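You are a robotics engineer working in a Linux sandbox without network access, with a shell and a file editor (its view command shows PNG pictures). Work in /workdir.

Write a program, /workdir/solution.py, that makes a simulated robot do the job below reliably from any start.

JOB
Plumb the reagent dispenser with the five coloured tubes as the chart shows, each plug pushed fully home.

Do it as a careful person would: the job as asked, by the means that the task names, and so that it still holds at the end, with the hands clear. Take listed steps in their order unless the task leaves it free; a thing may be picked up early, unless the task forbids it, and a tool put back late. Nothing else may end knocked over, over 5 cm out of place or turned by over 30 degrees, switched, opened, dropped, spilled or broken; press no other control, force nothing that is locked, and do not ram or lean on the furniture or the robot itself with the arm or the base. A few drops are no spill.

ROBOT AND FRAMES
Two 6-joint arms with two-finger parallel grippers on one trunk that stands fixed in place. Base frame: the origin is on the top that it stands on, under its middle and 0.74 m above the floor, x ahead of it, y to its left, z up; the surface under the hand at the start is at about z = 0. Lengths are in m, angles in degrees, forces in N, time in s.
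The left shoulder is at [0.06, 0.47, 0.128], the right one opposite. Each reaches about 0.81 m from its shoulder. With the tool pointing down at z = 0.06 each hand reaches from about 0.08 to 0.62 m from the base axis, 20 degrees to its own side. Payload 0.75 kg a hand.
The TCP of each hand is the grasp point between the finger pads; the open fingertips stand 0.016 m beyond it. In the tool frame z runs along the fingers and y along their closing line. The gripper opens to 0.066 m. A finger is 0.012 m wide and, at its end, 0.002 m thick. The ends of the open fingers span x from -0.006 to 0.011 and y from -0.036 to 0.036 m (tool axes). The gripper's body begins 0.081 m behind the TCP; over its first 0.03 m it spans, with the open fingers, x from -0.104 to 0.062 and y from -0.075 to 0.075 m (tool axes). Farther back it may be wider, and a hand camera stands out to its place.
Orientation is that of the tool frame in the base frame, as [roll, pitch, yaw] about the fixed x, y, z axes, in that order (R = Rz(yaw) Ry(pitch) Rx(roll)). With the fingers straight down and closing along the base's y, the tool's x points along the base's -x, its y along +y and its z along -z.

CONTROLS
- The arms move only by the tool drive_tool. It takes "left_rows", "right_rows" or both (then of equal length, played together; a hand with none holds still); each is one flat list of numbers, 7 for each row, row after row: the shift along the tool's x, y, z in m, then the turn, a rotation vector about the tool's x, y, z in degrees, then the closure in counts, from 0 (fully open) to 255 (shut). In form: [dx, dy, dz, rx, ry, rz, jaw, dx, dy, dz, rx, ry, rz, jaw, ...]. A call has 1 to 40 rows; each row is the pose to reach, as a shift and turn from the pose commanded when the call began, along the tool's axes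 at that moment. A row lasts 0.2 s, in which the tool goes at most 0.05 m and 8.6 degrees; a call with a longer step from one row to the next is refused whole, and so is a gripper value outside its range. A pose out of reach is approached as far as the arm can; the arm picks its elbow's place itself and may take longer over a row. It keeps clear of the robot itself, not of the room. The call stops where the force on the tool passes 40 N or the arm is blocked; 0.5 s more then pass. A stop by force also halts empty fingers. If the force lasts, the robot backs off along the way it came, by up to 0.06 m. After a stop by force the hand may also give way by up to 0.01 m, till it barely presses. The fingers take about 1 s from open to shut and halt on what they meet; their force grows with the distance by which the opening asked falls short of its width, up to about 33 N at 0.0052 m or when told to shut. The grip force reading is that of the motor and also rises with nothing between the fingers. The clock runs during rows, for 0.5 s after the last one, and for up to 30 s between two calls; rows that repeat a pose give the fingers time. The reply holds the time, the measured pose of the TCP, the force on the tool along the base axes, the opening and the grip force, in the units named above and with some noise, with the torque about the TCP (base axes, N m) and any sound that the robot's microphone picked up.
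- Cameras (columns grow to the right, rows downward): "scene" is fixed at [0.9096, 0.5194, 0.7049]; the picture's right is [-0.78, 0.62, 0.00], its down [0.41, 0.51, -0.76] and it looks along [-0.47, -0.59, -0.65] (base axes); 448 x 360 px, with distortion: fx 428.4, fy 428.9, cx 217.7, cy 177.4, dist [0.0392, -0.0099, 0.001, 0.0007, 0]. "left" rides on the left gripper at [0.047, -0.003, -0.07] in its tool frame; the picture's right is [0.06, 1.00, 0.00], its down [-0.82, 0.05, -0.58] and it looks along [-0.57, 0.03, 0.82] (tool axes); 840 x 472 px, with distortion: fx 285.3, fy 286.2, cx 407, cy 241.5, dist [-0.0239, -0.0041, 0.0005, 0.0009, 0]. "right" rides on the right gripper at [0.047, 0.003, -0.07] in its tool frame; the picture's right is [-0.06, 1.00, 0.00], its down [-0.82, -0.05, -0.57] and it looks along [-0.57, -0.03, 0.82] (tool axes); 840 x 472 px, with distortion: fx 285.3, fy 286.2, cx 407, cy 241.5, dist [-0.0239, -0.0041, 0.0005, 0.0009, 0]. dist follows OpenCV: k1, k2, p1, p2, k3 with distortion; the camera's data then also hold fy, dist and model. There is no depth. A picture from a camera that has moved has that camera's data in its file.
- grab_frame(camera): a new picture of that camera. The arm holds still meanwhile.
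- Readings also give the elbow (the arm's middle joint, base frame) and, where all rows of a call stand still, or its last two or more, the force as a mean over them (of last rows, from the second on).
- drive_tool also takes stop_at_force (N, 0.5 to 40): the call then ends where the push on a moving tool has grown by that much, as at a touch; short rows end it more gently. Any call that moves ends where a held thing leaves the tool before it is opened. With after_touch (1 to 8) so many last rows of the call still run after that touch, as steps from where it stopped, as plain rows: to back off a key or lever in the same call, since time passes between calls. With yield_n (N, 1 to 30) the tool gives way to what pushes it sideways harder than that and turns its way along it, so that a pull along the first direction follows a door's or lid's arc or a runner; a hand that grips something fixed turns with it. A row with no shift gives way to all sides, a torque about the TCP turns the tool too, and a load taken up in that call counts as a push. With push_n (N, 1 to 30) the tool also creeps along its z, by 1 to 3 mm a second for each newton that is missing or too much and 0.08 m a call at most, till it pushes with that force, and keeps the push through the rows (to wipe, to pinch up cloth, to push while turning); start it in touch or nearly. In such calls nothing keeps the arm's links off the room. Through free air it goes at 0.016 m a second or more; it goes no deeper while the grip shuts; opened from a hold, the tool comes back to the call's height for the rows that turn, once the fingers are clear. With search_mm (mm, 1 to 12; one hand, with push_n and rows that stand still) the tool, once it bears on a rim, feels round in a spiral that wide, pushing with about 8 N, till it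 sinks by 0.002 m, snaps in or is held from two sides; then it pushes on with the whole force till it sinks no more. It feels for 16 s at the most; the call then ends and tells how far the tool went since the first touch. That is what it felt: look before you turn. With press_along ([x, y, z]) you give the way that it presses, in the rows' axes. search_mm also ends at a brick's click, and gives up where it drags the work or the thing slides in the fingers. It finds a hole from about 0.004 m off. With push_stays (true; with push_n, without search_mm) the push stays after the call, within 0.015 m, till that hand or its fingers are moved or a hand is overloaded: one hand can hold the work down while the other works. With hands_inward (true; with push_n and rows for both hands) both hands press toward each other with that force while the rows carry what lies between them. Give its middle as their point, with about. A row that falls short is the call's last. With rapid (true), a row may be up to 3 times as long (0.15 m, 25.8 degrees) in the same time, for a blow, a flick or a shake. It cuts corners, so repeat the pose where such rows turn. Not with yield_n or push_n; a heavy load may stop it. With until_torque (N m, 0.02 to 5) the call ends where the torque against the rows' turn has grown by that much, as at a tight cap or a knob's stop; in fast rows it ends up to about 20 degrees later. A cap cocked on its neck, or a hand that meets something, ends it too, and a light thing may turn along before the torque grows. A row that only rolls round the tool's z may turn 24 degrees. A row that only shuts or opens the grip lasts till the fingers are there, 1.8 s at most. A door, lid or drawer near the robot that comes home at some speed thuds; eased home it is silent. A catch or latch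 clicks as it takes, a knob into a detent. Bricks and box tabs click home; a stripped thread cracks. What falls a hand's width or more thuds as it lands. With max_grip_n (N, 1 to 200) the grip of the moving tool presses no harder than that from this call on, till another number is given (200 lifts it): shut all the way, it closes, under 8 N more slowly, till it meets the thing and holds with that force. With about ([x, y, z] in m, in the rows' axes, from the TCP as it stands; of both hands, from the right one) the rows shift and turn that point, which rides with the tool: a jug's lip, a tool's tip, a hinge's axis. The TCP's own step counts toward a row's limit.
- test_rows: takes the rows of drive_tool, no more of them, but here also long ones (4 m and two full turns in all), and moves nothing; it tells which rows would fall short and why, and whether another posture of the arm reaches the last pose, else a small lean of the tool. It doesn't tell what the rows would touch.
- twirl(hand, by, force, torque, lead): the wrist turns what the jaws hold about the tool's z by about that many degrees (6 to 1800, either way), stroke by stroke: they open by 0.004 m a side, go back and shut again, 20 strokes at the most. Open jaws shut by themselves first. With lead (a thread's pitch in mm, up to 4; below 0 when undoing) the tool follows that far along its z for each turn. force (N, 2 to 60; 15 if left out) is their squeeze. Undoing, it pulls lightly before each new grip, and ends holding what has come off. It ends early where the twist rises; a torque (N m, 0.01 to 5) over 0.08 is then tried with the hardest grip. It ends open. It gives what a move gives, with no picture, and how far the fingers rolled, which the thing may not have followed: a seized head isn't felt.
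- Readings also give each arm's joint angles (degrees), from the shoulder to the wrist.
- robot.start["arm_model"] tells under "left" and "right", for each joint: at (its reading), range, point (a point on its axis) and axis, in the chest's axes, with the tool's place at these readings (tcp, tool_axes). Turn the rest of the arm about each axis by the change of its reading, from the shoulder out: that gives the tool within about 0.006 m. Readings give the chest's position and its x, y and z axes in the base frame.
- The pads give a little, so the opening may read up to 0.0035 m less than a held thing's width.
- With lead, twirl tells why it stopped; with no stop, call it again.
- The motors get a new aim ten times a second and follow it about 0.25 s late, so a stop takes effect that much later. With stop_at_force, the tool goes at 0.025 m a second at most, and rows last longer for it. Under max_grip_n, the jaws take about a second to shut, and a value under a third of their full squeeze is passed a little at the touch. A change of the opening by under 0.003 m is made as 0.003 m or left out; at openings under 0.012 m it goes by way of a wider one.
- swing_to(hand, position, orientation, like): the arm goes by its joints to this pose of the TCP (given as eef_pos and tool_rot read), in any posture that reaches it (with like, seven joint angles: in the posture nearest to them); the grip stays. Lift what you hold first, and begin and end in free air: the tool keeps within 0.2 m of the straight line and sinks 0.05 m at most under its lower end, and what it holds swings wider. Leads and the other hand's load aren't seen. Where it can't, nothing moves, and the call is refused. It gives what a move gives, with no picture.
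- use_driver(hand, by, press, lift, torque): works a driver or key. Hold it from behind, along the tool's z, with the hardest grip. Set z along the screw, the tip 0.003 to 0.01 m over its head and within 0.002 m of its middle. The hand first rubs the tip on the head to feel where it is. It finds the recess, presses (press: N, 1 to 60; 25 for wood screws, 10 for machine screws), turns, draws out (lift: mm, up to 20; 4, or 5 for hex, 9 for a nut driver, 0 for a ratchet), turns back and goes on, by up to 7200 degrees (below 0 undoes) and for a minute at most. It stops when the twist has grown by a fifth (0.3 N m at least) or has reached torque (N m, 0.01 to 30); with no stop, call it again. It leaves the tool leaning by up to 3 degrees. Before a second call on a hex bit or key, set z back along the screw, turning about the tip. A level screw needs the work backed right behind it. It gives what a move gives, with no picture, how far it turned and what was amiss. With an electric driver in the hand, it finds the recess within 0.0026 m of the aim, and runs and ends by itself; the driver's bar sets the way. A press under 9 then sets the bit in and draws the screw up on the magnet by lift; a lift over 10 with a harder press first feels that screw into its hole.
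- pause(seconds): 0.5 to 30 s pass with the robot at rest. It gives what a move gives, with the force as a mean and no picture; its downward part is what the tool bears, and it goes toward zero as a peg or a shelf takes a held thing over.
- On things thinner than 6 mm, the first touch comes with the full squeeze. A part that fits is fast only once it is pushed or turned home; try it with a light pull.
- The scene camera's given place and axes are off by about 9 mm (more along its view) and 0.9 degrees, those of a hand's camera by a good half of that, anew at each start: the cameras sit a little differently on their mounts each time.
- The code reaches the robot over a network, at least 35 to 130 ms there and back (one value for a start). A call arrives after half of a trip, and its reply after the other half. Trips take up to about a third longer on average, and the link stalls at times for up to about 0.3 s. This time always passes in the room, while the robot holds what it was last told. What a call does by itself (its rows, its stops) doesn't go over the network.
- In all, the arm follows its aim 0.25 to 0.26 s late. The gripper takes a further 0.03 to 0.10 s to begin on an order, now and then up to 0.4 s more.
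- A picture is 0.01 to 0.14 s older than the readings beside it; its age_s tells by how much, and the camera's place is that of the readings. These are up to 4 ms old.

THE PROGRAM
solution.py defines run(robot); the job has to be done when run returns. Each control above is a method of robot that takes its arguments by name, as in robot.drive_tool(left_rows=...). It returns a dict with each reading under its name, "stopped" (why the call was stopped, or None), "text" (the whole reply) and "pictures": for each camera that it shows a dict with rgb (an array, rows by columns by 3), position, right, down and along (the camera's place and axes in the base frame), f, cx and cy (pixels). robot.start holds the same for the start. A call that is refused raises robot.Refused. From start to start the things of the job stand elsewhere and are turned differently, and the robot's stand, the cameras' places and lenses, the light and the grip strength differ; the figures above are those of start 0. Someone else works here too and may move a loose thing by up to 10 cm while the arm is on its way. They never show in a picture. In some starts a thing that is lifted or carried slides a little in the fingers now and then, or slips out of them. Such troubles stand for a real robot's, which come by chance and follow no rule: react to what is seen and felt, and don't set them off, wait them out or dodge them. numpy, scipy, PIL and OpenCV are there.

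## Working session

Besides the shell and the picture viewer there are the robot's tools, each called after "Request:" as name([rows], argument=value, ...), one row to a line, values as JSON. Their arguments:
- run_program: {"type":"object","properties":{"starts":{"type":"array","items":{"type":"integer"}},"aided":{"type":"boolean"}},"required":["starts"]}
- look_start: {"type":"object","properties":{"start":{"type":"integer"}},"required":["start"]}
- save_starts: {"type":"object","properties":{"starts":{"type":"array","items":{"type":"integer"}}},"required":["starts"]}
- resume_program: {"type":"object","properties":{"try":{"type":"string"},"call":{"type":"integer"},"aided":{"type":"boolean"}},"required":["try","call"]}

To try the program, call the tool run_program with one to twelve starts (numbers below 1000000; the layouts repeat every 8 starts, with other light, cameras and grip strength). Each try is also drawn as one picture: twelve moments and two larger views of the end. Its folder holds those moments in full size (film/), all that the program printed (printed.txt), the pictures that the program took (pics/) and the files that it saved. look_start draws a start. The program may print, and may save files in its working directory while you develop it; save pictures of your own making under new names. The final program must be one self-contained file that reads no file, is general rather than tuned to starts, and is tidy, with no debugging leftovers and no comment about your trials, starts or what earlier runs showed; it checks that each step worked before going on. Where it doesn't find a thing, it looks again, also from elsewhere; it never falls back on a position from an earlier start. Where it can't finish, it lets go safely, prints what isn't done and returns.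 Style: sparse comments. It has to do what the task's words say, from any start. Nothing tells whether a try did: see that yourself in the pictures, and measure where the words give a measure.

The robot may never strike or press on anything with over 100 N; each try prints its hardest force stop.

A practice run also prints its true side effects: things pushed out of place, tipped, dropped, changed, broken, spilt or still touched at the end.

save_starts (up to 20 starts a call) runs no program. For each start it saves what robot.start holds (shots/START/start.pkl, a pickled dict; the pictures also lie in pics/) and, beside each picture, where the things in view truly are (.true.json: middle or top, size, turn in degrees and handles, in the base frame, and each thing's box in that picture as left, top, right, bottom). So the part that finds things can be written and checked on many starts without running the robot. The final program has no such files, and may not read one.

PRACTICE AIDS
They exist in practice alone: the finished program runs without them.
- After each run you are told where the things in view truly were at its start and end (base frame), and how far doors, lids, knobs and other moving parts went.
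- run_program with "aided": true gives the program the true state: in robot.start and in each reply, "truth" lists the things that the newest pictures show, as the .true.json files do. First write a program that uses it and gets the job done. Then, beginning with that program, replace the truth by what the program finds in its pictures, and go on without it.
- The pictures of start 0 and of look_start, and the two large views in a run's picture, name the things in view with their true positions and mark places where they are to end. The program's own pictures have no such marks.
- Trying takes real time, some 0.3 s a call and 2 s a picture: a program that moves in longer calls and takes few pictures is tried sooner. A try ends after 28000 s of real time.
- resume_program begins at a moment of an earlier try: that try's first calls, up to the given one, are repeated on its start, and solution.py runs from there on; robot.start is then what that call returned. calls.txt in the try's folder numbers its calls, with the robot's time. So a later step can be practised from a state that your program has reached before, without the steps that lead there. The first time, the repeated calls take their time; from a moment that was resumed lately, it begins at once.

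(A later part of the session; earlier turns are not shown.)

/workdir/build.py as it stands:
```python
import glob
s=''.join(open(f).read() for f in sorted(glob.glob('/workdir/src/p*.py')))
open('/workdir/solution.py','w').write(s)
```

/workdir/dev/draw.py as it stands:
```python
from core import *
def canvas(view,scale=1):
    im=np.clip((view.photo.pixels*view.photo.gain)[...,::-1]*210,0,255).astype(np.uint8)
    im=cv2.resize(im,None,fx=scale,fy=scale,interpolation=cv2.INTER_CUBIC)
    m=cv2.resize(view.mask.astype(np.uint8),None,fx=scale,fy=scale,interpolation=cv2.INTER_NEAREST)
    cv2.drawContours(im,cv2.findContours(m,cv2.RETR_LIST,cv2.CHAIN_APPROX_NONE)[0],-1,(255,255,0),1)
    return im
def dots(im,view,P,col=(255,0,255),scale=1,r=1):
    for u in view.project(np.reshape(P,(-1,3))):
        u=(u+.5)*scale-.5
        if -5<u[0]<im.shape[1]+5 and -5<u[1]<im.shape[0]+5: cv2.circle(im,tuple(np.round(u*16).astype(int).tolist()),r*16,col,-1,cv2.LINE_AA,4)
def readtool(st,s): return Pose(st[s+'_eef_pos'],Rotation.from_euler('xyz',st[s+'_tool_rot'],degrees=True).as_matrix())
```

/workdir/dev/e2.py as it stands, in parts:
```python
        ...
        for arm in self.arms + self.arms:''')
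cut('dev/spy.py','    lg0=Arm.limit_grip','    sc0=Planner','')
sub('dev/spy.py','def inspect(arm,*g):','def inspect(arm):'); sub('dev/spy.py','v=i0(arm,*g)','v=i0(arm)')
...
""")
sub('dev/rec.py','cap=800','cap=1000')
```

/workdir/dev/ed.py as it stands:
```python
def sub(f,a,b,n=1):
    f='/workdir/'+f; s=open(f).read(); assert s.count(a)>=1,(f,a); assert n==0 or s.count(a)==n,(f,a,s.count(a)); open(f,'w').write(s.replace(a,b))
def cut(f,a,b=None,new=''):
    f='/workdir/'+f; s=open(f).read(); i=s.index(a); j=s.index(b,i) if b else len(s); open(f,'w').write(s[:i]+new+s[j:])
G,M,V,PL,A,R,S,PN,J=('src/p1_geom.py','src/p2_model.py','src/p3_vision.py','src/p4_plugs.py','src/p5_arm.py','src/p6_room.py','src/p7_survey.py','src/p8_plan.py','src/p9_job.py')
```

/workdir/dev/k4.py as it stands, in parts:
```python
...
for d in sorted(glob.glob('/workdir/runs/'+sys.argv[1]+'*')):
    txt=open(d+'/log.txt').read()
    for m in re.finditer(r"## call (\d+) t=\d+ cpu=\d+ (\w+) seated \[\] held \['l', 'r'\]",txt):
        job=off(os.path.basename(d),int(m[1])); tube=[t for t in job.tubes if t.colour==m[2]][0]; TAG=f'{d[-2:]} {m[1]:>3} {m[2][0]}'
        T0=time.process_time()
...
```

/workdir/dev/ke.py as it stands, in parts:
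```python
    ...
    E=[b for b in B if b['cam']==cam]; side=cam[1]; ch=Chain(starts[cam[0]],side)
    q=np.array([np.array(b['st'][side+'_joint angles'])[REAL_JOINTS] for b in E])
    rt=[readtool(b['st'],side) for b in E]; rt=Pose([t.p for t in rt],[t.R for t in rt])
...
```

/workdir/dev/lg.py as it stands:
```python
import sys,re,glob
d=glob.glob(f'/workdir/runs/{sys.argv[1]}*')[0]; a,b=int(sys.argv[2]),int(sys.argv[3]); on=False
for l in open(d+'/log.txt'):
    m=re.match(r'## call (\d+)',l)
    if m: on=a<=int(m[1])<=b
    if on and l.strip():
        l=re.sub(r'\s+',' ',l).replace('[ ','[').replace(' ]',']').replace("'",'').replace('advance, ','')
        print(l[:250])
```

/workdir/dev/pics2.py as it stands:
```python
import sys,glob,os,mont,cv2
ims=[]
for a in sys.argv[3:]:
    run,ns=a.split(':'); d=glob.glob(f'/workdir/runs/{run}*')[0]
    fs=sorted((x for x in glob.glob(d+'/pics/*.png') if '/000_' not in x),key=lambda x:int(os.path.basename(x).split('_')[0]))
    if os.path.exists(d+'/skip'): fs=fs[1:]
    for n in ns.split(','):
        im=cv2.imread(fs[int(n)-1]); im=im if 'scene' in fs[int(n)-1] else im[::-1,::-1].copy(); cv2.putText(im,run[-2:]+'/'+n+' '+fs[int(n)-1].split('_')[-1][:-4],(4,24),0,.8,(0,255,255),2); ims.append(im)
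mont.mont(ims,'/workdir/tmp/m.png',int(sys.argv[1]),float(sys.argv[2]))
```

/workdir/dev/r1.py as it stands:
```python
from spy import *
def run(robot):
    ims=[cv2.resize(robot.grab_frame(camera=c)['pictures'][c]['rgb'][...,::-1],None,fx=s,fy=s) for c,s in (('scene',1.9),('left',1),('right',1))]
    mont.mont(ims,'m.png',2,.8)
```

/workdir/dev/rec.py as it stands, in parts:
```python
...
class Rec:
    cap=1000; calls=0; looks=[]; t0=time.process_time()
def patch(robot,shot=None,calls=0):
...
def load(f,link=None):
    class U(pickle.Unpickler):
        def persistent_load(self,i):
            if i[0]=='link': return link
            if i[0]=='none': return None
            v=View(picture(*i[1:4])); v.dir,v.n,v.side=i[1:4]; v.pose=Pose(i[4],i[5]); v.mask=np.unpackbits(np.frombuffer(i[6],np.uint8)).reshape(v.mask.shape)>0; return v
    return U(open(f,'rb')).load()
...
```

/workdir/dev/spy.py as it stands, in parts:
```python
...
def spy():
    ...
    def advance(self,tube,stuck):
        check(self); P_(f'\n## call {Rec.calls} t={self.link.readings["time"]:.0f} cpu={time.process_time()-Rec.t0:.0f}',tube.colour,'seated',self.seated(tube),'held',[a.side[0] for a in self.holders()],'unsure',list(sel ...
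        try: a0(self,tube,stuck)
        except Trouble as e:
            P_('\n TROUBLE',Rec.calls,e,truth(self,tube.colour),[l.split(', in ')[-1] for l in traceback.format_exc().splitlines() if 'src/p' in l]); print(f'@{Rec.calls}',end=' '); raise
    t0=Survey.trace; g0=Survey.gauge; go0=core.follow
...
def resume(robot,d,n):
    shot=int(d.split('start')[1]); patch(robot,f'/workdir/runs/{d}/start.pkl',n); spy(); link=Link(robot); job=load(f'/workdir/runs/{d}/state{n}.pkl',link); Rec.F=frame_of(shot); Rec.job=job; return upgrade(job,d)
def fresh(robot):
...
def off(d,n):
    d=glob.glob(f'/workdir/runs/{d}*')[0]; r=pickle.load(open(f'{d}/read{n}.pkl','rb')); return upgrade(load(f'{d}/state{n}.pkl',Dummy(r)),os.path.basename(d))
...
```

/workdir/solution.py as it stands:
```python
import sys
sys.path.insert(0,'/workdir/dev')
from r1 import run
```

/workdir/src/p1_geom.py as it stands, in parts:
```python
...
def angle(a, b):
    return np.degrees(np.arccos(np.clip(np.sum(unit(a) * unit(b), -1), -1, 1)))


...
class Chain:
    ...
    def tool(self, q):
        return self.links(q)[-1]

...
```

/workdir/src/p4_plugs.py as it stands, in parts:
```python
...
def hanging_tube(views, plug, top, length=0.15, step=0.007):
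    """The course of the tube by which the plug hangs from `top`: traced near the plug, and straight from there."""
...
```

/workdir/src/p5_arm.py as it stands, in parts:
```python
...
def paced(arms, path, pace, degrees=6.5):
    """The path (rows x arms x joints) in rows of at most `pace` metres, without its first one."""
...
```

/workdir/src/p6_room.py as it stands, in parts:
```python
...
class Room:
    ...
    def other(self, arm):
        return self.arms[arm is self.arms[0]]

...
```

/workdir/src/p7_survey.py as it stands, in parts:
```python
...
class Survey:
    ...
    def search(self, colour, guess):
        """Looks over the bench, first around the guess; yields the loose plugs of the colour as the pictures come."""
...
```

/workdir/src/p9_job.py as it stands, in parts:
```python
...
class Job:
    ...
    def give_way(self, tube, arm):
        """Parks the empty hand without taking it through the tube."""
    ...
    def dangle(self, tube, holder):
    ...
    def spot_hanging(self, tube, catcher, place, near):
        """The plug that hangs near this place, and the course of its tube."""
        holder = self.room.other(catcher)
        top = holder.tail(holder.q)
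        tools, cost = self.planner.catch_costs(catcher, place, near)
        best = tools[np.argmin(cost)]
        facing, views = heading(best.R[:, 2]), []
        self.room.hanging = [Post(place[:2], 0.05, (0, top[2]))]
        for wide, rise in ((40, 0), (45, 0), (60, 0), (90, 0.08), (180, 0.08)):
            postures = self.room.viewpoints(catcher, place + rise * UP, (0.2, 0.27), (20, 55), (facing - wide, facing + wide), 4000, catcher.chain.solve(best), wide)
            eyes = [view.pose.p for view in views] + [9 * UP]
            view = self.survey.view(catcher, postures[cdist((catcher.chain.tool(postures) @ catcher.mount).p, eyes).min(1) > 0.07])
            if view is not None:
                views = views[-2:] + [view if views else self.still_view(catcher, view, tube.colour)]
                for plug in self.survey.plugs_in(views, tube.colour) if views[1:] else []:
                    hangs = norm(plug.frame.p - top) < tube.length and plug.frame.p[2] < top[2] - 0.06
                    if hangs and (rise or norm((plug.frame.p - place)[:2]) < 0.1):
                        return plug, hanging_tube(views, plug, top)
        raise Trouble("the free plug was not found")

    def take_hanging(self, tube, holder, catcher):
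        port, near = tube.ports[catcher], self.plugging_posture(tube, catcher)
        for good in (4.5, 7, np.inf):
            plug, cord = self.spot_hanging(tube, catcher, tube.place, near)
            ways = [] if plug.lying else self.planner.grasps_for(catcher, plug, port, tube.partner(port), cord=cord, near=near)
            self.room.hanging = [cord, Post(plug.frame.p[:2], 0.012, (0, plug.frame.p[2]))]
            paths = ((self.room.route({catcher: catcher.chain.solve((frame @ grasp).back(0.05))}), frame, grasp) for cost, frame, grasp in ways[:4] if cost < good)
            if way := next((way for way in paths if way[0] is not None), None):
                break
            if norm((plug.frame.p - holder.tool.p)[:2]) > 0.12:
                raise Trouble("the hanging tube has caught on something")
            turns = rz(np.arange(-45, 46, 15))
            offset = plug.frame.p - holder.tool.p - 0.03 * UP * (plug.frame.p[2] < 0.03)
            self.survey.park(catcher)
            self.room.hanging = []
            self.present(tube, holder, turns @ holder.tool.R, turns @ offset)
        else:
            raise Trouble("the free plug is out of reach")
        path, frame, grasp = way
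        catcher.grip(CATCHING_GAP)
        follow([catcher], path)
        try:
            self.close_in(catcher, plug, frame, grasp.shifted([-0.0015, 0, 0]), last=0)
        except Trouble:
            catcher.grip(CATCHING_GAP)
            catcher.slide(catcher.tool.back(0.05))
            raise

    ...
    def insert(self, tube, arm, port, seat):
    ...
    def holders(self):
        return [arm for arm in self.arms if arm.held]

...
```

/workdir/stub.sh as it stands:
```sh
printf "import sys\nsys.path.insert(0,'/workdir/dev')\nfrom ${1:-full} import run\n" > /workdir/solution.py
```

```bash
cd /workdir/dev; cat > k9.py <<'E'
import sys
from spy import *
def put(a,q):
    P=a.nominal.tool(q); r=a.link.readings; r[a.side+'_eef_pos']=P.p; r[a.side+'_tool_rot']=Rotation.from_matrix(P.R).as_euler('xyz',degrees=True); r[a.side+'_joint angles']=np.insert(q,2,0)
def follow(arms,path,pace=0):
    p=core.paced(arms,np.concatenate([[[a.q for a in arms]],path]),pace)
    for k,a in enumerate(arms):
        if a.held: TR.append(a.chain.tool(p[:,k]))
        put(a,p[-1,k])
core.follow=follow
for d in sorted(glob.glob('/workdir/runs/'+sys.argv[1]+'*')):
    txt=open(d+'/log.txt').read(); seen=set()
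    for m in re.finditer(r"## call (\d+) t=\d+ cpu=\d+ (\w+) seated \[\] held \['[lr]'\]",txt):
        job=off(os.path.basename(d),int(m[1])); tube=[t for t in job.tubes if t.colour==m[2]][0]; TAG=f'{d[-2:]} {m[1]:>3} {m[2][0]}'; TR=[]; h=job.holders()[0]
        if h.tool.p[2]>.15: continue
        T0=time.process_time()
        try: job.give_way(tube,job.room.other(h)); job.dangle(tube,h)
        except Exception as e: print(TAG,repr(e)); continue
        R=np.concatenate([t.R for t in TR]); e=-R[:,2]; ta=angle(e,-h.held.axis); i=np.argmax(e[:,0])
        print(TAG,h.side[0],f'lean {h.held.lean:.0f} ux {e[0,0]:.2f}>{e[-1,0]:.2f} max {e[i,0]:.2f} (z {e[i,2]:.2f}) tailang {ta[0]:.0f}>{ta[-1]:.0f} max {ta.max():.0f} rows {len(e)} cpu {time.process_time()-T0:.0f}',flush=True)
E
time python k9.py 035
```

```text
41  47 o r lean 52 ux -0.67>-0.97 max -0.67 (z 0.74) tailang 86>23 max 86 rows 31 cpu 1
41 130 b l lean 53 ux -0.67>-0.97 max -0.67 (z 0.74) tailang 85>22 max 85 rows 28 cpu 1
41 227 r r lean 52 ux -0.65>-0.97 max -0.65 (z 0.76) tailang 87>23 max 87 rows 19 cpu 1
41 276 r r lean 53 ux -0.65>-0.97 max -0.65 (z 0.76) tailang 87>22 max 87 rows 19 cpu 2
41 387 g l lean 52 ux -0.66>-1.00 max -0.66 (z 0.75) tailang 87>38 max 87 rows 17 cpu 1
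41 513 y l lean 53 ux -0.65>-0.97 max -0.65 (z 0.76) tailang 86>22 max 86 rows 26 cpu 2
42  49 o r lean 54 ux -0.67>-0.97 max -0.67 (z 0.74) tailang 84>21 max 84 rows 28 cpu 1
42 167 b l lean 53 ux -0.67>-0.97 max -0.67 (z 0.74) tailang 85>22 max 85 rows 26 cpu 2
42 246 r r lean 53 ux -0.65>-0.97 max -0.65 (z 0.76) tailang 86>22 max 86 rows 24 cpu 1
42 339 y l lean 69 ux -0.43>-0.97 max -0.43 (z 0.90) tailang 85>6 max 85 rows 21 cpu 5
42 349 y l lean 53 ux -0.65>-0.97 max -0.65 (z 0.76) tailang 86>22 max 86 rows 22 cpu 1
42 457 g r lean 107 ux 0.26>-0.84 max 0.40 (z 0.81) tailang 88>43 max 100 rows 33 cpu 3
42 466 g r lean 67 ux -0.50>-0.97 max -0.50 (z 0.86) tailang 83>8 max 83 rows 46 cpu 6
42 685 r l lean 55 ux 0.80>-0.00 max 0.89 (z 0.35) tailang 178>82 max 179 rows 28 cpu 4
42 725 r l lean 52 ux -0.64>-0.48 max -0.48 (z -0.25) tailang 88>57 max 88 rows 36 cpu 4
43  49 o r lean 53 ux -0.67>-0.97 max -0.67 (z 0.74) tailang 85>22 max 85 rows 30 cpu 1
43 141 b l lean 52 ux -0.67>-0.97 max -0.67 (z 0.74) tailang 86>23 max 86 rows 25 cpu 1
43 229 r r lean 54 ux -0.66>-0.48 max -0.48 (z -0.26) tailang 85>57 max 85 rows 24 cpu 1
43 332 y l lean 52 ux -0.61>-0.97 max -0.61 (z 0.79) tailang 90>23 max 90 rows 21 cpu 1
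43 449 g r lean 119 ux 0.50>-0.97 max 0.59 (z 0.74) tailang 91>44 max 100 rows 38 cpu 3
43 459 g r lean 82 ux -0.31>-0.97 max -0.31 (z 0.95) tailang 80>7 max 80 rows 38 cpu 3
43 468 g r lean 68 ux -0.62>-0.84 max -0.62 (z 0.78) tailang 73>29 max 73 rows 31 cpu 3
43 477 g r lean 69 ux -0.61>-0.97 max -0.61 (z 0.79) tailang 74>6 max 74 rows 37 cpu 3
43 499 g r lean 58 ux -0.64>-0.84 max -0.64 (z 0.76) tailang 83>32 max 83 rows 33 cpu 1
44  53 o r lean 54 ux -0.67>-0.97 max -0.67 (z 0.74) tailang 84>21 max 84 rows 27 cpu 1
44 135 b l lean 53 ux -0.67>-0.97 max -0.67 (z 0.74) tailang 85>22 max 85 rows 21 cpu 1
44 214 r r lean 53 ux -0.65>-0.84 max -0.65 (z 0.76) tailang 86>35 max 86 rows 26 cpu 3
44 315 y l lean 53 ux -0.65>-0.84 max -0.65 (z 0.76) tailang 87>35 max 87 rows 22 cpu 3
44 394 y l lean 64 ux -0.56>-0.97 max -0.56 (z 0.83) tailang 82>11 max 82 rows 31 cpu 1
44 442 y l lean 63 ux -0.56>-0.97 max -0.56 (z 0.83) tailang 83>12 max 83 rows 31 cpu 1
44 494 y l lean 79 ux -0.43>-0.97 max -0.43 (z 0.90) tailang 75>4 max 75 rows 31 cpu 1
44 504 y l lean 72 ux -0.65>-0.97 max -0.65 (z 0.76) tailang 67>3 max 67 rows 31 cpu 1
44 514 y l lean 72 ux -0.65>-0.97 max -0.65 (z 0.76) tailang 68>3 max 68 rows 30 cpu 3
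44 524 y l lean 72 ux -0.65>-0.97 max -0.65 (z 0.76) tailang 68>3 max 68 rows 30 cpu 3
44 578 g r lean 123 ux 0.54>-0.87 max 0.59 (z 0.75) tailang 90>43 max 96 rows 31 cpu 1
44 588 g r lean 97 ux -0.31>-0.97 max -0.31 (z 0.95) tailang 65>22 max 65 rows 28 cpu 1
44 597 g r lean 72 ux -0.66>-0.97 max -0.66 (z 0.75) tailang 67>3 max 67 rows 30 cpu 1
44 607 g r lean 72 ux -0.66>-0.97 max -0.66 (z 0.75) tailang 66>3 max 66 rows 30 cpu 1
44 629 g r lean 115 ux -0.38>-0.84 max -0.38 (z 0.90) tailang 43>50 max 50 rows 35 cpu 1
44 639 g r lean 101 ux -0.40>-0.97 max -0.40 (z 0.91) tailang 56>26 max 56 rows 38 cpu 1
45  52 b l lean 54 ux -0.67>-0.97 max -0.67 (z 0.74) tailang 84>21 max 84 rows 25 cpu 1
45 143 r r lean 54 ux -0.65>-0.97 max -0.65 (z 0.76) tailang 86>21 max 86 rows 25 cpu 1
45 223 o r lean 53 ux -0.60>-0.97 max -0.60 (z 0.80) tailang 90>22 max 90 rows 26 cpu 1
45 314 y l lean 53 ux -0.60>-0.97 max -0.60 (z 0.80) tailang 90>22 max 90 rows 27 cpu 3
45 424 g l lean 54 ux -0.66>-0.97 max -0.66 (z 0.75) tailang 85>21 max 85 rows 22 cpu 1
46  77 o r lean 53 ux -0.67>-0.97 max -0.67 (z 0.74) tailang 84>22 max 84 rows 27 cpu 1
46 154 b l lean 54 ux -0.67>-0.97 max -0.67 (z 0.74) tailang 84>21 max 84 rows 24 cpu 1
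46 239 r r lean 53 ux -0.65>-0.97 max -0.65 (z 0.76) tailang 86>22 max 86 rows 19 cpu 1
46 311 r r lean 57 ux -0.65>-0.97 max -0.65 (z 0.76) tailang 83>18 max 83 rows 27 cpu 2
46 364 r r lean 53 ux -0.64>-0.97 max -0.64 (z 0.77) tailang 87>22 max 87 rows 23 cpu 1
46 421 r r lean 53 ux -0.65>-0.97 max -0.65 (z 0.76) tailang 86>22 max 86 rows 23 cpu 2
46 527 g l lean 54 ux -0.66>-1.00 max -0.66 (z 0.75) tailang 85>36 max 85 rows 15 cpu 1
47  53 o r lean 53 ux -0.67>-0.97 max -0.67 (z 0.74) tailang 85>22 max 85 rows 28 cpu 1
47 150 b l lean 53 ux -0.67>-0.97 max -0.67 (z 0.74) tailang 85>22 max 85 rows 27 cpu 1
47 260 r r lean 52 ux -0.65>-0.97 max -0.65 (z 0.76) tailang 87>23 max 87 rows 19 cpu 1
47 362 g l lean 53 ux -0.66>-1.00 max -0.66 (z 0.75) tailang 86>37 max 86 rows 18 cpu 1
47 475 y l lean 52 ux -0.66>-0.97 max -0.66 (z 0.76) tailang 87>23 max 87 rows 23 cpu 2
real	1m55.842s
user	1m53.464s
sys	0m1.635s
```

```bash
cd /workdir; sh stub.sh; python -m pyflakes --version 2>/dev/null; python build.py; python -m py_compile solution.py; sh stub.sh
```

```text
(no output)
```

Request:
run_program(starts=[48,49,50,51,52,54,55], aided=true)

```text
start 48: the program ran to its end; ended at 1761 s after 1000 calls; force stops 0; side effects: plumb red tube a is still touched; picture: runs/038_start48/film.png
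truly, at the start (base frame, m): red tube middle [0.557, -0.225, 0.005]; red plug middle [0.486, -0.119, 0.008], turned -143.0 degrees; red plug middle [0.468, -0.147, 0.007], turned 134.0 degrees; yellow tube middle [0.462, 0.119, 0.003]; yellow plug middle [0.506, 0.009, 0.007], turned -62.0 degrees; yellow plug middle [0.471, 0.001, 0.007], turned -86.0 degrees; blue tube middle [0.563, 0.24, 0.003]; blue plug middle [0.581, 0.153, 0.007], turned -86.0 degrees; blue plug middle [0.545, 0.153, 0.007], turned -86.0 degrees; green tube middle [0.56, 0.034, 0.003]; green plug middle [0.587, -0.046, 0.007], turned -82.0 degrees; green plug middle [0.551, -0.049, 0.007], turned -72.0 degrees; orange tube middle [0.555, -0.241, 0.006]; orange plug middle [0.6, -0.163, 0.008], turned 153.0 degrees; orange plug middle [0.566, -0.154, 0.008], turned 158.0 degrees; rinse bottle middle [0.375, -0.157, 0.064], turned 90.0 degrees
truly, at the end (base frame, m): red tube middle [0.597, -0.391, -0.049]; red plug middle [0.46, -0.453, 0.043], turned -54.0 degrees; red plug middle [0.628, -0.377, -0.239], turned -72.0 degrees; yellow tube middle [0.462, 0.12, 0.003]; yellow plug middle [0.501, 0.009, 0.007], turned -55.0 degrees; yellow plug middle [0.471, 0.001, 0.007], turned -85.0 degrees; blue tube middle [0.526, 0.334, 0.004]; blue plug middle [0.435, 0.339, 0.007], turned 76.0 degrees; blue plug middle [0.501, 0.424, 0.008], turned -30.0 degrees; green tube middle [0.54, -0.047, 0.003]; green plug middle [0.617, -0.098, 0.007], turned 0.0 degrees; green plug middle [0.528, -0.141, 0.007], turned -115.0 degrees; orange tube middle [0.609, -0.307, -0.037]; orange plug middle [0.505, -0.345, 0.008], turned -78.0 degrees; orange plug middle [0.615, -0.303, -0.162], turned 25.0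 degrees; buffer bottle middle [0.375, -0.293, 0.064], turned 90.0 degrees
@78 orange tube: the free plug is out of reach
@103 orange tube: the free plug is out of reach
@128 orange tube: the free plug is out of reach
@153 orange tube: the free plug is out of reach
@178 orange tube: the free plug is out of reach
@224 orange tube: the free plug is out of reach
@249 orange tube: the free plug is out of reach
@274 orange tube: the free plug is out of reach
@300 orange tube: the free plug is out of reach
@325 orange tube: the free plug is out of reach
@372 orange tube: the free plug is out of reach
@397 orange tube: the free plug is out of reach
@446 blue tube: the free plug is out of reach
@471 blue tube: the free plug is out of reach
@496 blue tube: the free plug is out of reach
@521 blue tube: the free plug is out of reach
@546 blue tube: the free plug is out of reach
@593 blue tube: the free plug is out of reach
@620 blue tube: the free plug is out of reach
@647 blue tube: the free plug is out of reach
<c648 the arm did not get to its pose: stopped in row 10 (left hand): the arm was blocked (upper arm on something outside); the commanded pose is now the measured one> @648 blue tube: the arm did not get to its pose: stopped in row 10 (left hand): the arm was blocked (upper arm on something outside); the commanded pose is now the measured one
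@676 blue tube: the free plug is out of reach
@697 blue tube: the fingers did not close on the plug
@712 blue tube: the fingers did not close on the plug
@756 red tube: the free plug is out of reach
@781 red tube: the free plug is out of reach
@806 red tube: the free plug is out of reach
@831 red tube: the free plug is out of reach
@856 red tube: the free plug is out of reach
@903 red tube: no room to let the tube hang
@928 red tube: the free plug is out of reach
@952 red tube: no room to let the tube hang
@977 red tube: the free plug is out of reach
<c978 the arm did not get to its pose: it fell short> @978 red tube: the arm did not get to its pose: it fell short
@1000 red tube: no room to let the tube hang
CAP
MB 520 calls 1000 cpu 243 pecks [] homes []

start 49: the program ran to its end; ended at 1965 s after 1000 calls; force stops 0; side effects: plumb red tube b is still touched; picture: runs/038_start49/film.png
truly, at the start (base frame, m): red tube middle [0.206, -0.223, 0.004]; red plug middle [0.25, -0.11, 0.007], turned -16.0 degrees; red plug middle [0.219, -0.098, 0.007], turned -13.0 degrees; yellow tube middle [0.262, 0.153, 0.003]; yellow plug middle [0.252, 0.033, 0.007], turned -48.0 degrees; yellow plug middle [0.219, 0.048, 0.007], turned -128.0 degrees; blue tube middle [0.327, 0.291, 0.003]; blue plug middle [0.333, 0.202, 0.007], turned -93.0 degrees; blue plug middle [0.298, 0.207, 0.007], turned -144.0 degrees; green tube middle [0.268, 0.034, 0.003]; green plug middle [0.243, -0.032, 0.007], turned -37.0 degrees; green plug middle [0.207, -0.025, 0.007], turned -123.0 degrees; orange tube middle [0.279, -0.289, 0.003]; orange plug middle [0.322, -0.211, 0.007], turned -96.0 degrees; orange plug middle [0.296, -0.204, 0.007], turned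 -120.0 degrees; rinse bottle middle [0.125, -0.107, 0.064], turned 90.0 degrees
truly, at the end (base frame, m): red tube middle [0.219, 0.055, 0.373]; red plug middle [0.243, 0.055, 0.15], turned -94.0 degrees; red plug middle [0.218, 0.069, 0.595], turned -99.0 degrees; yellow tube middle [0.263, 0.153, 0.003]; yellow plug middle [0.258, 0.032, 0.007], turned -98.0 degrees; yellow plug middle [0.218, 0.047, 0.007], turned -109.0 degrees; blue tube middle [0.355, 0.397, -0.032]; blue plug middle [0.257, 0.457, 0.007], turned -128.0 degrees; blue plug middle [0.366, 0.398, -0.155], turned -103.0 degrees; green tube middle [0.297, -0.015, 0.003]; green plug middle [0.246, -0.065, 0.007], turned -166.0 degrees; green plug middle [0.217, -0.04, 0.007], turned -97.0 degrees; orange tube middle [0.358, -0.325, -0.036]; orange plug middle [0.263, -0.389, 0.009], turned -57.0 degrees; orange plug middle [0.369, -0.322, -0.161], turned -61.0 degrees
@73 orange tube: the free plug is out of reach
@98 orange tube: the free plug is out of reach
@123 orange tube: the free plug is out of reach
@148 orange tube: the free plug is out of reach
@173 orange tube: the free plug is out of reach
@221 orange tube: the free plug is out of reach
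@246 orange tube: the free plug is out of reach
@272 orange tube: the free plug is out of reach
@297 orange tube: the free plug is out of reach
@323 orange tube: the free plug is out of reach
@371 orange tube: the free plug is out of reach
@397 orange tube: the free plug is out of reach
@446 blue tube: the free plug is out of reach
@471 blue tube: the free plug is out of reach
@500 blue tube: the free plug is out of reach
@525 blue tube: the free plug is out of reach
@550 blue tube: the free plug is out of reach
@596 blue tube: the free plug is out of reach
@621 blue tube: the free plug is out of reach
@646 blue tube: the free plug is out of reach
@671 blue tube: the free plug is out of reach
@696 blue tube: the free plug is out of reach
@744 blue tube: the free plug is out of reach
@769 blue tube: the free plug is out of reach
@822 red tube: the free plug is out of reach
@847 red tube: the free plug is out of reach
@874 red tube: the free plug is out of reach
@899 red tube: the free plug is out of reach
@926 red tube: the free plug is out of reach
@974 red tube: the free plug is out of reach
@999 red tube: the free plug is out of reach
CAP
MB 548 calls 1000 cpu 287 pecks [] homes []

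start 50: the program ran to its end; ended at 1961 s after 1000 calls; force stops 0; side effects: plumb red tube a is still touched; picture: runs/038_start50/film.png
truly, at the start (base frame, m): red tube middle [0.478, -0.254, 0.003]; red plug middle [0.501, -0.132, 0.007], turned -81.0 degrees; red plug middle [0.465, -0.131, 0.007], turned -81.0 degrees; yellow tube middle [0.48, 0.136, 0.003]; yellow plug middle [0.51, 0.022, 0.007], turned -68.0 degrees; yellow plug middle [0.475, 0.018, 0.007], turned -93.0 degrees; blue tube middle [0.556, 0.274, 0.003]; blue plug middle [0.562, 0.186, 0.007], turned -94.0 degrees; blue plug middle [0.527, 0.191, 0.007], turned -94.0 degrees; green tube middle [0.584, -0.021, 0.003]; green plug middle [0.574, -0.105, 0.007], turned -107.0 degrees; green plug middle [0.54, -0.093, 0.007], turned -98.0 degrees; orange tube middle [0.604, -0.29, 0.003]; orange plug middle [0.592, -0.202, 0.007], turned -63.0 degrees; orange plug middle [0.558, -0.214, 0.007], turned -67.0 degrees; rinse bottle middle [0.375, -0.157, 0.064], turned 90.0 degrees
truly, at the end (base frame, m): red tube middle [0.498, -0.005, 0.279]; red plug middle [0.468, 0.026, 0.495], turned -123.0 degrees; red plug middle [0.482, 0.0, 0.057], turned -121.0 degrees; yellow tube middle [0.486, 0.134, 0.003]; yellow plug middle [0.51, 0.017, 0.007], turned -100.0 degrees; yellow plug middle [0.474, 0.016, 0.007], turned -76.0 degrees; blue tube middle [0.548, 0.251, 0.003]; blue plug middle [0.492, 0.146, 0.007], turned -49.0 degrees; blue plug middle [0.5, 0.358, 0.007], turned -84.0 degrees; green tube middle [0.57, -0.062, 0.003]; green plug middle [0.577, -0.144, 0.007], turned -133.0 degrees; green plug middle [0.557, -0.144, 0.007], turned -85.0 degrees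; orange tube middle [0.49, -0.331, 0.003]; orange plug middle [0.512, -0.44, 0.007], turned -34.0 degrees; orange plug middle [0.595, -0.294, 0.007], turned 18.0 degrees; tubing chart middle [0.171, 0.101, 0.133], turned 86.0 degrees
@73 orange tube: the free plug is out of reach
@113 orange tube: the fingers did not close on the plug
@143 orange tube: the free plug is out of reach
@170 orange tube: the free plug is out of reach
@197 orange tube: the free plug is out of reach
@244 orange tube: the free plug is out of reach
@271 orange tube: the free plug is out of reach
@300 orange tube: the free plug is out of reach
@318 orange tube: no room to let the tube hang
@347 orange tube: the free plug is out of reach
@394 orange tube: the free plug is out of reach
@425 orange tube: the free plug is out of reach
@481 blue tube: the free plug is out of reach
@512 blue tube: the free plug is out of reach
@537 blue tube: the free plug is out of reach
@572 blue tube: the free plug is out of reach
@601 blue tube: the free plug is out of reach
@651 blue tube: the free plug is out of reach
@684 blue tube: the free plug is out of reach
@711 blue tube: the free plug is out of reach
@741 blue tube: the free plug is out of reach
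@772 blue tube: the free plug is out of reach
@824 blue tube: the free plug is out of reach
@851 blue tube: the free plug is out of reach
@901 red tube: the free plug is out of reach
@928 red tube: the free plug is out of reach
@961 red tube: the free plug is out of reach
@992 red tube: the free plug is out of reach
CAP
MB 527 calls 1000 cpu 227 pecks [] homes []

start 51: the program ran to its end; ended at 1782 s after 1000 calls; force stops 0; side effects: plumb red tube b is still touched; plumb red tube a does not stay where it was left; picture: runs/038_start51/film.png
truly, at the start (base frame, m): red tube middle [0.484, -0.177, 0.003]; red plug middle [0.508, -0.055, 0.007], turned -81.0 degrees; red plug middle [0.472, -0.053, 0.007], turned -81.0 degrees; yellow tube middle [0.495, 0.207, 0.003]; yellow plug middle [0.494, 0.085, 0.007], turned -153.0 degrees; yellow plug middle [0.461, 0.099, 0.007], turned -173.0 degrees; blue tube middle [0.544, 0.256, 0.003]; blue plug middle [0.559, 0.169, 0.007], turned -88.0 degrees; blue plug middle [0.523, 0.17, 0.007], turned -88.0 degrees; green tube middle [0.566, 0.011, 0.003]; green plug middle [0.582, -0.072, 0.007], turned -90.0 degrees; green plug middle [0.546, -0.07, 0.007], turned -81.0 degrees; orange tube middle [0.564, -0.338, 0.003]; orange plug middle [0.567, -0.25, 0.007], turned -74.0 degrees; orange plug middle [0.531, -0.256, 0.007], turned -77.0 degrees; dye bottle middle [0.375, -0.225, 0.064], turned 90.0 degrees
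truly, at the end (base frame, m): red tube middle [0.485, 0.087, 0.272]; red plug middle [0.48, 0.099, 0.052], turned 30.0 degrees; red plug middle [0.433, 0.149, 0.455], turned 43.0 degrees; yellow tube middle [0.498, 0.204, 0.003]; yellow plug middle [0.496, 0.084, 0.007], turned -178.0 degrees; yellow plug middle [0.462, 0.096, 0.007], turned 155.0 degrees; blue tube middle [0.551, 0.398, 0.006]; blue plug middle [0.492, 0.429, 0.007], turned -64.0 degrees; blue plug middle [0.471, 0.446, 0.016], turned -79.0 degrees; green tube middle [0.563, 0.005, 0.003]; green plug middle [0.569, -0.076, 0.007], turned -159.0 degrees; green plug middle [0.54, -0.077, 0.007], turned -95.0 degrees; orange tube middle [0.605, -0.384, -0.035]; orange plug middle [0.619, -0.373, -0.16], turned 114.0 degrees; orange plug middle [0.503, -0.441, 0.008], turned 134.0 degrees; tubing chart middle [0.178, 0.118, 0.133], turned 93.0 degrees
@74 orange tube: the free plug is out of reach
@99 orange tube: the free plug is out of reach
@126 orange tube: the free plug is out of reach
@153 orange tube: the free plug is out of reach
@178 orange tube: the free plug is out of reach
@225 orange tube: the free plug is out of reach
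@250 orange tube: the free plug is out of reach
@275 orange tube: the free plug is out of reach
@305 orange tube: the free plug is out of reach
@330 orange tube: the free plug is out of reach
@377 orange tube: the free plug is out of reach
@402 orange tube: the free plug is out of reach
@451 blue tube: the free plug is out of reach
@476 blue tube: the free plug is out of reach
@501 blue tube: the free plug is out of reach
@526 blue tube: the free plug is out of reach
@551 blue tube: the free plug is out of reach
@599 blue tube: no room to let the tube hang
@626 blue tube: the free plug is out of reach
@651 blue tube: the free plug is out of reach
@667 blue tube: no room to let the tube hang
@693 blue tube: the free plug is out of reach
@740 blue tube: the free plug is out of reach
@772 blue tube: the free plug was not found
@825 red tube: the free plug is out of reach
@850 red tube: the free plug is out of reach
@875 red tube: the free plug is out of reach
@900 red tube: the free plug is out of reach
@925 red tube: the free plug is out of reach
@971 red tube: the free plug is out of reach
@995 red tube: no room to let the tube hang
CAP
MB 522 calls 1000 cpu 240 pecks [] homes []

start 52: the program ran to its end; ended at 1782 s after 1000 calls; force stops 0; side effects: plumb red tube a is still touched; plumb red tube a does not stay where it was left; picture: runs/038_start52/film.png
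truly, at the start (base frame, m): red tube middle [0.474, -0.253, 0.003]; red plug middle [0.497, -0.131, 0.007], turned -85.0 degrees; red plug middle [0.461, -0.13, 0.007], turned -78.0 degrees; yellow tube middle [0.49, 0.08, 0.003]; yellow plug middle [0.503, -0.041, 0.007], turned -94.0 degrees; yellow plug middle [0.468, -0.031, 0.007], turned -122.0 degrees; blue tube middle [0.532, 0.146, 0.003]; blue plug middle [0.56, 0.062, 0.007], turned -80.0 degrees; blue plug middle [0.524, 0.058, 0.007], turned -81.0 degrees; green tube middle [0.57, 0.021, 0.003]; green plug middle [0.6, -0.044, 0.007], turned -91.0 degrees; green plug middle [0.564, -0.044, 0.007], turned -174.0 degrees; orange tube middle [0.525, -0.28, 0.003]; orange plug middle [0.555, -0.197, 0.007], turned -93.0 degrees; orange plug middle [0.519, -0.191, 0.007], turned -94.0 degrees; rinse bottle middle [0.375, -0.157, 0.064], turned 90.0 degrees
truly, at the end (base frame, m): red tube middle [0.481, -0.015, 0.274]; red plug middle [0.499, 0.009, 0.494], turned 22.0 degrees; red plug middle [0.49, -0.074, 0.06], turned 18.0 degrees; yellow tube middle [0.494, 0.081, 0.003]; yellow plug middle [0.503, -0.039, 0.007], turned -91.0 degrees; yellow plug middle [0.468, -0.031, 0.007], turned -89.0 degrees; blue tube middle [0.629, 0.29, -0.042]; blue plug middle [0.528, 0.339, 0.008], turned -109.0 degrees; blue plug middle [0.637, 0.283, -0.173], turned -111.0 degrees; green tube middle [0.57, 0.022, 0.003]; green plug middle [0.6, -0.044, 0.007], turned -88.0 degrees; green plug middle [0.564, -0.045, 0.007], turned -21.0 degrees; orange tube middle [0.511, -0.242, 0.005]; orange plug middle [0.622, -0.171, 0.008], turned 20.0 degrees; orange plug middle [0.508, -0.373, 0.007], turned -71.0 degrees
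@84 orange tube: the free plug is out of reach
@111 orange tube: the free plug is out of reach
@136 orange tube: the free plug is out of reach
@165 orange tube: the free plug is out of reach
@190 orange tube: the free plug is out of reach
@238 orange tube: the free plug is out of reach
@263 orange tube: the free plug is out of reach
@288 orange tube: the free plug is out of reach
@313 orange tube: the free plug is out of reach
@340 orange tube: the free plug is out of reach
@387 orange tube: the free plug is out of reach
@413 orange tube: the free plug is out of reach
@463 blue tube: the free plug is out of reach
@488 blue tube: the free plug is out of reach
@513 blue tube: the free plug is out of reach
@538 blue tube: the free plug is out of reach
@567 blue tube: the free plug is out of reach
@613 blue tube: the free plug is out of reach
@640 blue tube: the free plug is out of reach
@665 blue tube: the free plug is out of reach
@694 blue tube: the free plug is out of reach
@719 blue tube: the free plug is out of reach
@766 blue tube: the free plug is out of reach
@795 blue tube: the free plug is out of reach
@843 red tube: the free plug is out of reach
@870 red tube: the free plug is out of reach
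@895 red tube: the free plug is out of reach
@922 red tube: the free plug is out of reach
@949 red tube: the free plug is out of reach
@999 red tube: the free plug is out of reach
CAP
MB 539 calls 1000 cpu 238 pecks [] homes []

start 54: the program ran to its end; ended at 1938 s after 1000 calls; force stops 0; side effects: plumb red tube a is still touched; picture: runs/038_start54/film.png
truly, at the start (base frame, m): red tube middle [0.257, -0.205, 0.003]; red plug middle [0.249, -0.079, 0.007], turned -96.0 degrees; red plug middle [0.213, -0.093, 0.007], turned -87.0 degrees; yellow tube middle [0.263, 0.14, 0.003]; yellow plug middle [0.242, 0.024, 0.007], turned -66.0 degrees; yellow plug middle [0.209, 0.033, 0.007], turned -129.0 degrees; blue tube middle [0.329, 0.246, 0.004]; blue plug middle [0.32, 0.152, 0.007], turned -105.0 degrees; blue plug middle [0.262, 0.185, 0.011], turned 168.0 degrees; green tube middle [0.303, 0.082, 0.003]; green plug middle [0.32, 0.001, 0.007], turned -132.0 degrees; green plug middle [0.285, -0.001, 0.007], turned -91.0 degrees; orange tube middle [0.268, -0.218, 0.006]; orange plug middle [0.307, -0.14, 0.007], turned 83.0 degrees; orange plug middle [0.272, -0.128, 0.007], turned 77.0 degrees; rinse bottle middle [0.125, -0.107, 0.064], turned 90.0 degrees
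truly, at the end (base frame, m): red tube middle [0.276, -0.01, 0.291]; red plug middle [0.304, 0.006, 0.51], turned 91.0 degrees; red plug middle [0.296, -0.01, 0.069], turned 81.0 degrees; yellow tube middle [0.258, 0.115, 0.003]; yellow plug middle [0.263, -0.011, 0.007], turned -59.0 degrees; yellow plug middle [0.192, 0.016, 0.007], turned -127.0 degrees; blue tube middle [0.357, 0.401, -0.034]; green tube middle [0.303, 0.08, 0.003]; green plug middle [0.32, -0.002, 0.007], turned -92.0 degrees; green plug middle [0.283, -0.002, 0.007], turned -88.0 degrees; orange tube middle [0.253, -0.28, 0.006]; orange plug middle [0.374, -0.246, 0.007], turned 102.0 degrees; orange plug middle [0.218, -0.398, 0.008], turned -93.0 degrees; rinse bottle middle [0.125, -0.107, 0.064], turned 90.0 degrees; dye bottle middle [0.125, -0.175, 0.064], turned 90.0 degrees; buffer bottle middle [0.125, -0.243, 0.064], turned 90.0 degrees
@89 orange tube: the free plug is out of reach
@114 orange tube: the free plug is out of reach
@139 orange tube: the free plug is out of reach
@164 orange tube: the free plug is out of reach
@189 orange tube: the free plug is out of reach
@237 orange tube: the free plug is out of reach
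@263 orange tube: the free plug is out of reach
@288 orange tube: the free plug is out of reach
@313 orange tube: the free plug is out of reach
@338 orange tube: the free plug is out of reach
@385 orange tube: the free plug is out of reach
@411 orange tube: the free plug is out of reach
@459 blue tube: the free plug is out of reach
@484 blue tube: the free plug is out of reach
@509 blue tube: the free plug is out of reach
@534 blue tube: the free plug is out of reach
@559 blue tube: the free plug is out of reach
@607 blue tube: the free plug is out of reach
@632 blue tube: the free plug is out of reach
@657 blue tube: the free plug is out of reach
@682 blue tube: the free plug is out of reach
@708 blue tube: the free plug is out of reach
@756 blue tube: the free plug is out of reach
@783 blue tube: the free plug is out of reach
@833 red tube: the free plug is out of reach
@858 red tube: the free plug is out of reach
@883 red tube: the free plug is out of reach
@908 red tube: the free plug is out of reach
@933 red tube: the free plug is out of reach
@981 red tube: the free plug is out of reach
CAP
MB 588 calls 1000 cpu 284 pecks [] homes []

start 55: the program ran to its end; ended at 1931 s after 1000 calls; force stops 0; side effects: plumb red tube a is still touched; picture: runs/038_start55/film.png
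truly, at the start (base frame, m): red tube middle [0.201, -0.162, 0.003]; red plug middle [0.239, -0.047, 0.007], turned -106.0 degrees; red plug middle [0.204, -0.037, 0.007], turned -100.0 degrees; yellow tube middle [0.258, 0.144, 0.003]; yellow plug middle [0.252, 0.024, 0.007], turned -100.0 degrees; yellow plug middle [0.217, 0.033, 0.007], turned -108.0 degrees; blue tube middle [0.296, 0.29, 0.003]; blue plug middle [0.344, 0.215, 0.007], turned -66.0 degrees; blue plug middle [0.31, 0.202, 0.007], turned -65.0 degrees; green tube middle [0.344, 0.052, 0.003]; green plug middle [0.333, -0.032, 0.007], turned -108.0 degrees; green plug middle [0.299, -0.019, 0.007], turned -99.0 degrees; orange tube middle [0.346, -0.198, 0.003]; orange plug middle [0.316, -0.114, 0.007], turned -50.0 degrees; orange plug middle [0.285, -0.133, 0.007], turned -55.0 degrees; rinse bottle middle [0.125, -0.107, 0.064], turned 90.0 degrees
truly, at the end (base frame, m): red tube middle [0.293, -0.144, 0.381]; red plug middle [0.314, -0.129, 0.601], turned -166.0 degrees; red plug middle [0.292, -0.12, 0.159], turned 151.0 degrees; yellow tube middle [0.249, 0.235, 0.003]; yellow plug middle [0.272, 0.122, 0.007], turned 179.0 degrees; yellow plug middle [0.231, 0.114, 0.007], turned -54.0 degrees; blue tube middle [0.297, 0.28, 0.005]; blue plug middle [0.245, 0.402, 0.008], turned -61.0 degrees; blue plug middle [0.245, 0.158, 0.008], turned 59.0 degrees; green tube middle [0.33, 0.016, 0.003]; green plug middle [0.309, -0.067, 0.007], turned -155.0 degrees; green plug middle [0.273, -0.046, 0.007], turned -134.0 degrees; orange tube middle [0.31, -0.094, 0.007]; orange plug middle [0.246, 0.012, 0.009], turned -176.0 degrees; orange plug middle [0.249, -0.202, 0.007], turned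 -37.0 degrees
@75 orange tube: the free plug is out of reach
@100 orange tube: the free plug is out of reach
@125 orange tube: the free plug is out of reach
@150 orange tube: the free plug is out of reach
@175 orange tube: the free plug is out of reach
@223 orange tube: the free plug is out of reach
@248 orange tube: the free plug is out of reach
@273 orange tube: the free plug is out of reach
@298 orange tube: the free plug is out of reach
@324 orange tube: the free plug is out of reach
@370 orange tube: the free plug is out of reach
@395 orange tube: the free plug is out of reach
@443 blue tube: the free plug is out of reach
@470 blue tube: the free plug is out of reach
@495 blue tube: the free plug is out of reach
@520 blue tube: the free plug is out of reach
@549 blue tube: the free plug is out of reach
@596 blue tube: the free plug is out of reach
@622 blue tube: the free plug is out of reach
@647 blue tube: the free plug is out of reach
@672 blue tube: the free plug is out of reach
@697 blue tube: the free plug is out of reach
@744 blue tube: the free plug is out of reach
@773 blue tube: the free plug is out of reach
@824 red tube: the free plug is out of reach
@853 red tube: the free plug is out of reach
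@878 red tube: the free plug is out of reach
@903 red tube: the free plug is out of reach
@928 red tube: the free plug is out of reach
CAP
MB 552 calls 1000 cpu 282 pecks [] homes []
```

```bash
cd /workdir/dev; python lg.py 038_start50 40 115 | cut -c1-220; cat > k10.py <<'E'
import sys
from spy import *
d=glob.glob('/workdir/runs/038_start50*')[0]; L=pickle.load(open(d+'/looks.pkl','rb')); print([(e['n'],e['call'],e['side'][0]) for e in L if 45<e['call']<75])
E
python k10.py
```

```text
## call 47 t=99 cpu=36 orange seated [] held [r] unsure [] 
 hanging want [0.11 0.06 0.07] at [0.141 0.02 0.047] held r [0.114 0.082 0.357] [0.11 0.37 0.92] tilt 18 cost [] lean [] clear [] 
 hanging want [0.11 0.06 0.07] at [0.103 0.091 0.094] held r [0.083 0.122 0.379] [0.11 0.37 0.92] tilt 14 cost [] lean [] clear [] 
 hanging want [0.11 0.09 0.07] at [0.111 0.093 0.068] held r [0.094 0.12 0.352] [0.11 0.37 0.92] tilt 14 cost [] lean [] clear [] 
 TROUBLE 73 the free plug is out of reach [([0.112, 0.092, 0.067], -89.0, 12), ([0.094, 0.115, 0.358], -102.0, 158)] [catch, take_hanging] 
## call 73 t=145 cpu=40 orange seated [] held [r] unsure [] 
 <swinging 2> hanging want [0.11 0.12 0.07] at [0.14 0.106 0.068] held r [0.094 0.149 0.352] [-0.28 0.49 0.83] tilt 17 cost [] lean [] clear [] 
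 hanging want [0.17 0.06 0.07] at [0.18 0.032 0.046] held r [0.126 0.103 0.355] [-0.28 0.49 0.83] tilt 18 cost [] lean [] clear [] 
 hanging want [0.11 0.12 0.07] at [0.099 0.156 0.094] held r [0.054 0.193 0.378] [-0.27 0.5 0.82] tilt 14 cost 10.9 lean 90 clear 17 
 follow 39 [-1.1 -6.1 -1.2 9. -3.9 0.5] tilt 13 
 follow 40 [-0.1 1.5 -0.3 1.5 -0.2 -0.2] tilt 13 
 follow 41 [0. -0.3 0.2 -0.3 -0.1 -0.4] tilt 13 
 TROUBLE 113 the fingers did not close on the plug [([0.101, 0.15, 0.094], -103.0, 14), ([0.053, 0.192, 0.381], -120.0, 146)] [catch, take_hanging, close_in, grab] 
## call 113 t=209 cpu=45 orange seated [] held [r] unsure [] 
 hanging want [0.17 0.09 0.07] at [0.192 0.074 0.069] held r [0.182 0.106 0.359] [0.2 0.32 0.93] tilt 17 cost [] lean [] clear [] 
 <swinging 3> hanging want [0.17 0.06 0.07] at [0.171 0.059 0.073] held r [0.156 0.093 0.362] [0.2 0.31 0.93] tilt 19 cost [] lean [] clear [] 
 hanging want [0.17 0.06 0.07] at [0.167 0.063 0.071] held r [0.155 0.094 0.356] [0.2 0.32 0.93] tilt 16 cost [] lean [] clear [] 
 TROUBLE 143 the free plug is out of reach [([0.167, 0.069, 0.069], -111.0, 16), ([0.158, 0.121, 0.356], -116.0, 159)] [catch, take_hanging] 
[(19, 47, 'r'), (20, 51, 'l'), (21, 53, 'l'), (22, 55, 'l'), (23, 59, 'l'), (24, 61, 'l'), (25, 63, 'l'), (26, 67, 'l'), (27, 69, 'l'), (28, 71, 'l')]
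```

```bash
cd /workdir/dev; python - <<'E'
from ed import *
sub(J,'''                        return plug, hanging_tube(views, plug, top)''','''                        self.room.hanging = []
                        return plug, hanging_tube(views, plug, top)''')
sub('dev/spy.py',"print(f'@{Rec.calls}',end=' '); raise","print(f'@{Rec.calls}',end=' '); Rec.troubles+=1\n            if Rec.troubles>=Rec.most: Rec.cap=0\n            raise")
sub('dev/rec.py','cap=1000;','cap=1000; troubles=0; most=9;')
E
python lg.py 038_start48 676 712 | cut -c1-220;  python pics2.py 3 0.6 038_start50:39,40,41; python - <<'E'
import pickle
r=pickle.load(open('/workdir/runs/038_start50/read113.pkl','rb')); print(r['left_width'])
E
sed -n 95,114p ../runs/038_start50/calls.txt
```

```text
## call 676 t=1212 cpu=171 blue seated [] held [l] unsure [] STUCK 
 laid l [0.125 0.417 0.024] 91 dip 2 
## call 683 t=1229 cpu=172 blue seated [] held [] unsure [] 
 follow 236 [0.2 0.5 0.4 0.1 0.3 -0.1] tilt 90 
 follow 237 [0.3 -0.1 0.1 -0.2 0.1 -0.7] tilt 90 
 TROUBLE 697 the fingers did not close on the plug [([0.061, 0.342, 0.007], 140.0, 90), ([0.126, 0.424, 0.008], -21.0, 88)] [pick, close_in, grab] 
## call 698 t=1246 cpu=173 blue seated [] held [] unsure [] 
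 follow 240 [0.7 0.1 1.5 -0.2 0.7 -0.7] tilt 90 
 follow 241 [0.2 -0. 0.3 0.3 0. 0.] tilt 90 
 TROUBLE 712 the fingers did not close on the plug [([0.06, 0.339, 0.007], 152.0, 90), ([0.126, 0.424, 0.008], -30.0, 87)] [pick, close_in, grab] 
 traced [] {} cpu 0 
0.036
95 185.9 s pause
96 185.9 s grab_frame
97 187.4 s drive_tool
98 187.5 s grab_frame
99 189.2 s drive_tool
100 192.9 s drive_tool
101 193.7 s drive_tool
102 193.8 s grab_frame
103 195.2 s drive_tool
104 195.3 s grab_frame
105 196.4 s drive_tool
106 197.3 s drive_tool
107 197.4 s grab_frame
108 198.5 s drive_tool
109 199.4 s drive_tool
110 200.6 s drive_tool
111 202.2 s drive_tool
112 203.3 s drive_tool
113 209.1 s drive_tool
114 211.4 s drive_tool
```

View /workdir/tmp/m.png

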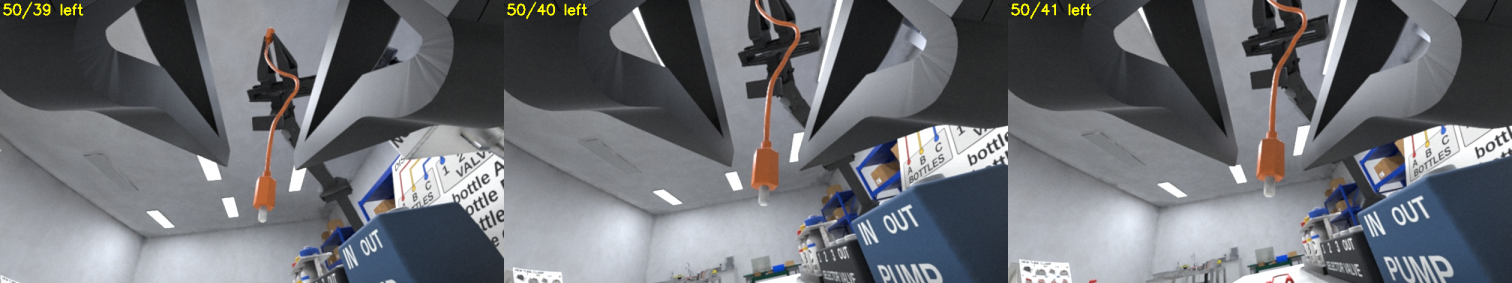

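```bash
cd /workdir/dev; python pics2.py 3 0.6 038_start48:234,235,236,237,240,241; python - <<'E'
import re,glob
xs=[]
for f in glob.glob('/workdir/runs/035*/log.txt'):
    for seg in open(f).read().split('## call'):
        if 'hanging want' in seg and 'TROUBLE' not in seg:
            h=re.search(r"held \['(.)'\]",seg)[1]
            for m in re.finditer(r'held (.) \d+ gap ([\d.]+) pad \[\s*(\S+)\s+(\S+)\s+([^\]\s]+)',seg):
                if m[1]!=h: xs.append((float(m[3]),float(m[5]),float(m[2])))
print(sorted(xs))
E
```

```text
[(-4.3, 1.1, 0.0128), (-4.1, 1.2, 0.0129), (-3.3, -1.6, 0.0143), (-2.4, -0.3, 0.0129), (-2.3, -1.5, 0.0145), (-2.2, -2.8, 0.0146), (-2.1, -0.9, 0.0132), (-1.7, -1.3, 0.0129), (-1.7, -1.1, 0.0129), (-1.7, -0.8, 0.0129), (-1.7, -0.2, 0.0133), (-1.2, -2.6, 0.0146), (-1.1, 0.5, 0.0128), (-0.9, -1.6, 0.0138), (-0.9, -0.6, 0.0144), (-0.8, -0.0, 0.0128), (-0.7, -1.4, 0.013), (-0.5, -1.3, 0.0129), (-0.4, -2.3, 0.0144), (-0.4, -0.1, 0.0144), (-0.3, -1.6, 0.0129), (-0.3, -1.1, 0.0145), (-0.3, -0.7, 0.0145), (-0.1, 1.4, 0.0138), (0.1, 0.2, 0.0141), (0.1, 0.4, 0.0131), (0.2, -1.1, 0.0146), (0.3, 3.2, 0.0132), (0.4, -0.6, 0.0143), (0.4, 1.2, 0.0128), (0.9, -0.0, 0.0129), (1.0, -0.1, 0.0141), (3.2, -1.6, 0.0137), (6.7, -1.2, 0.0128)]
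```

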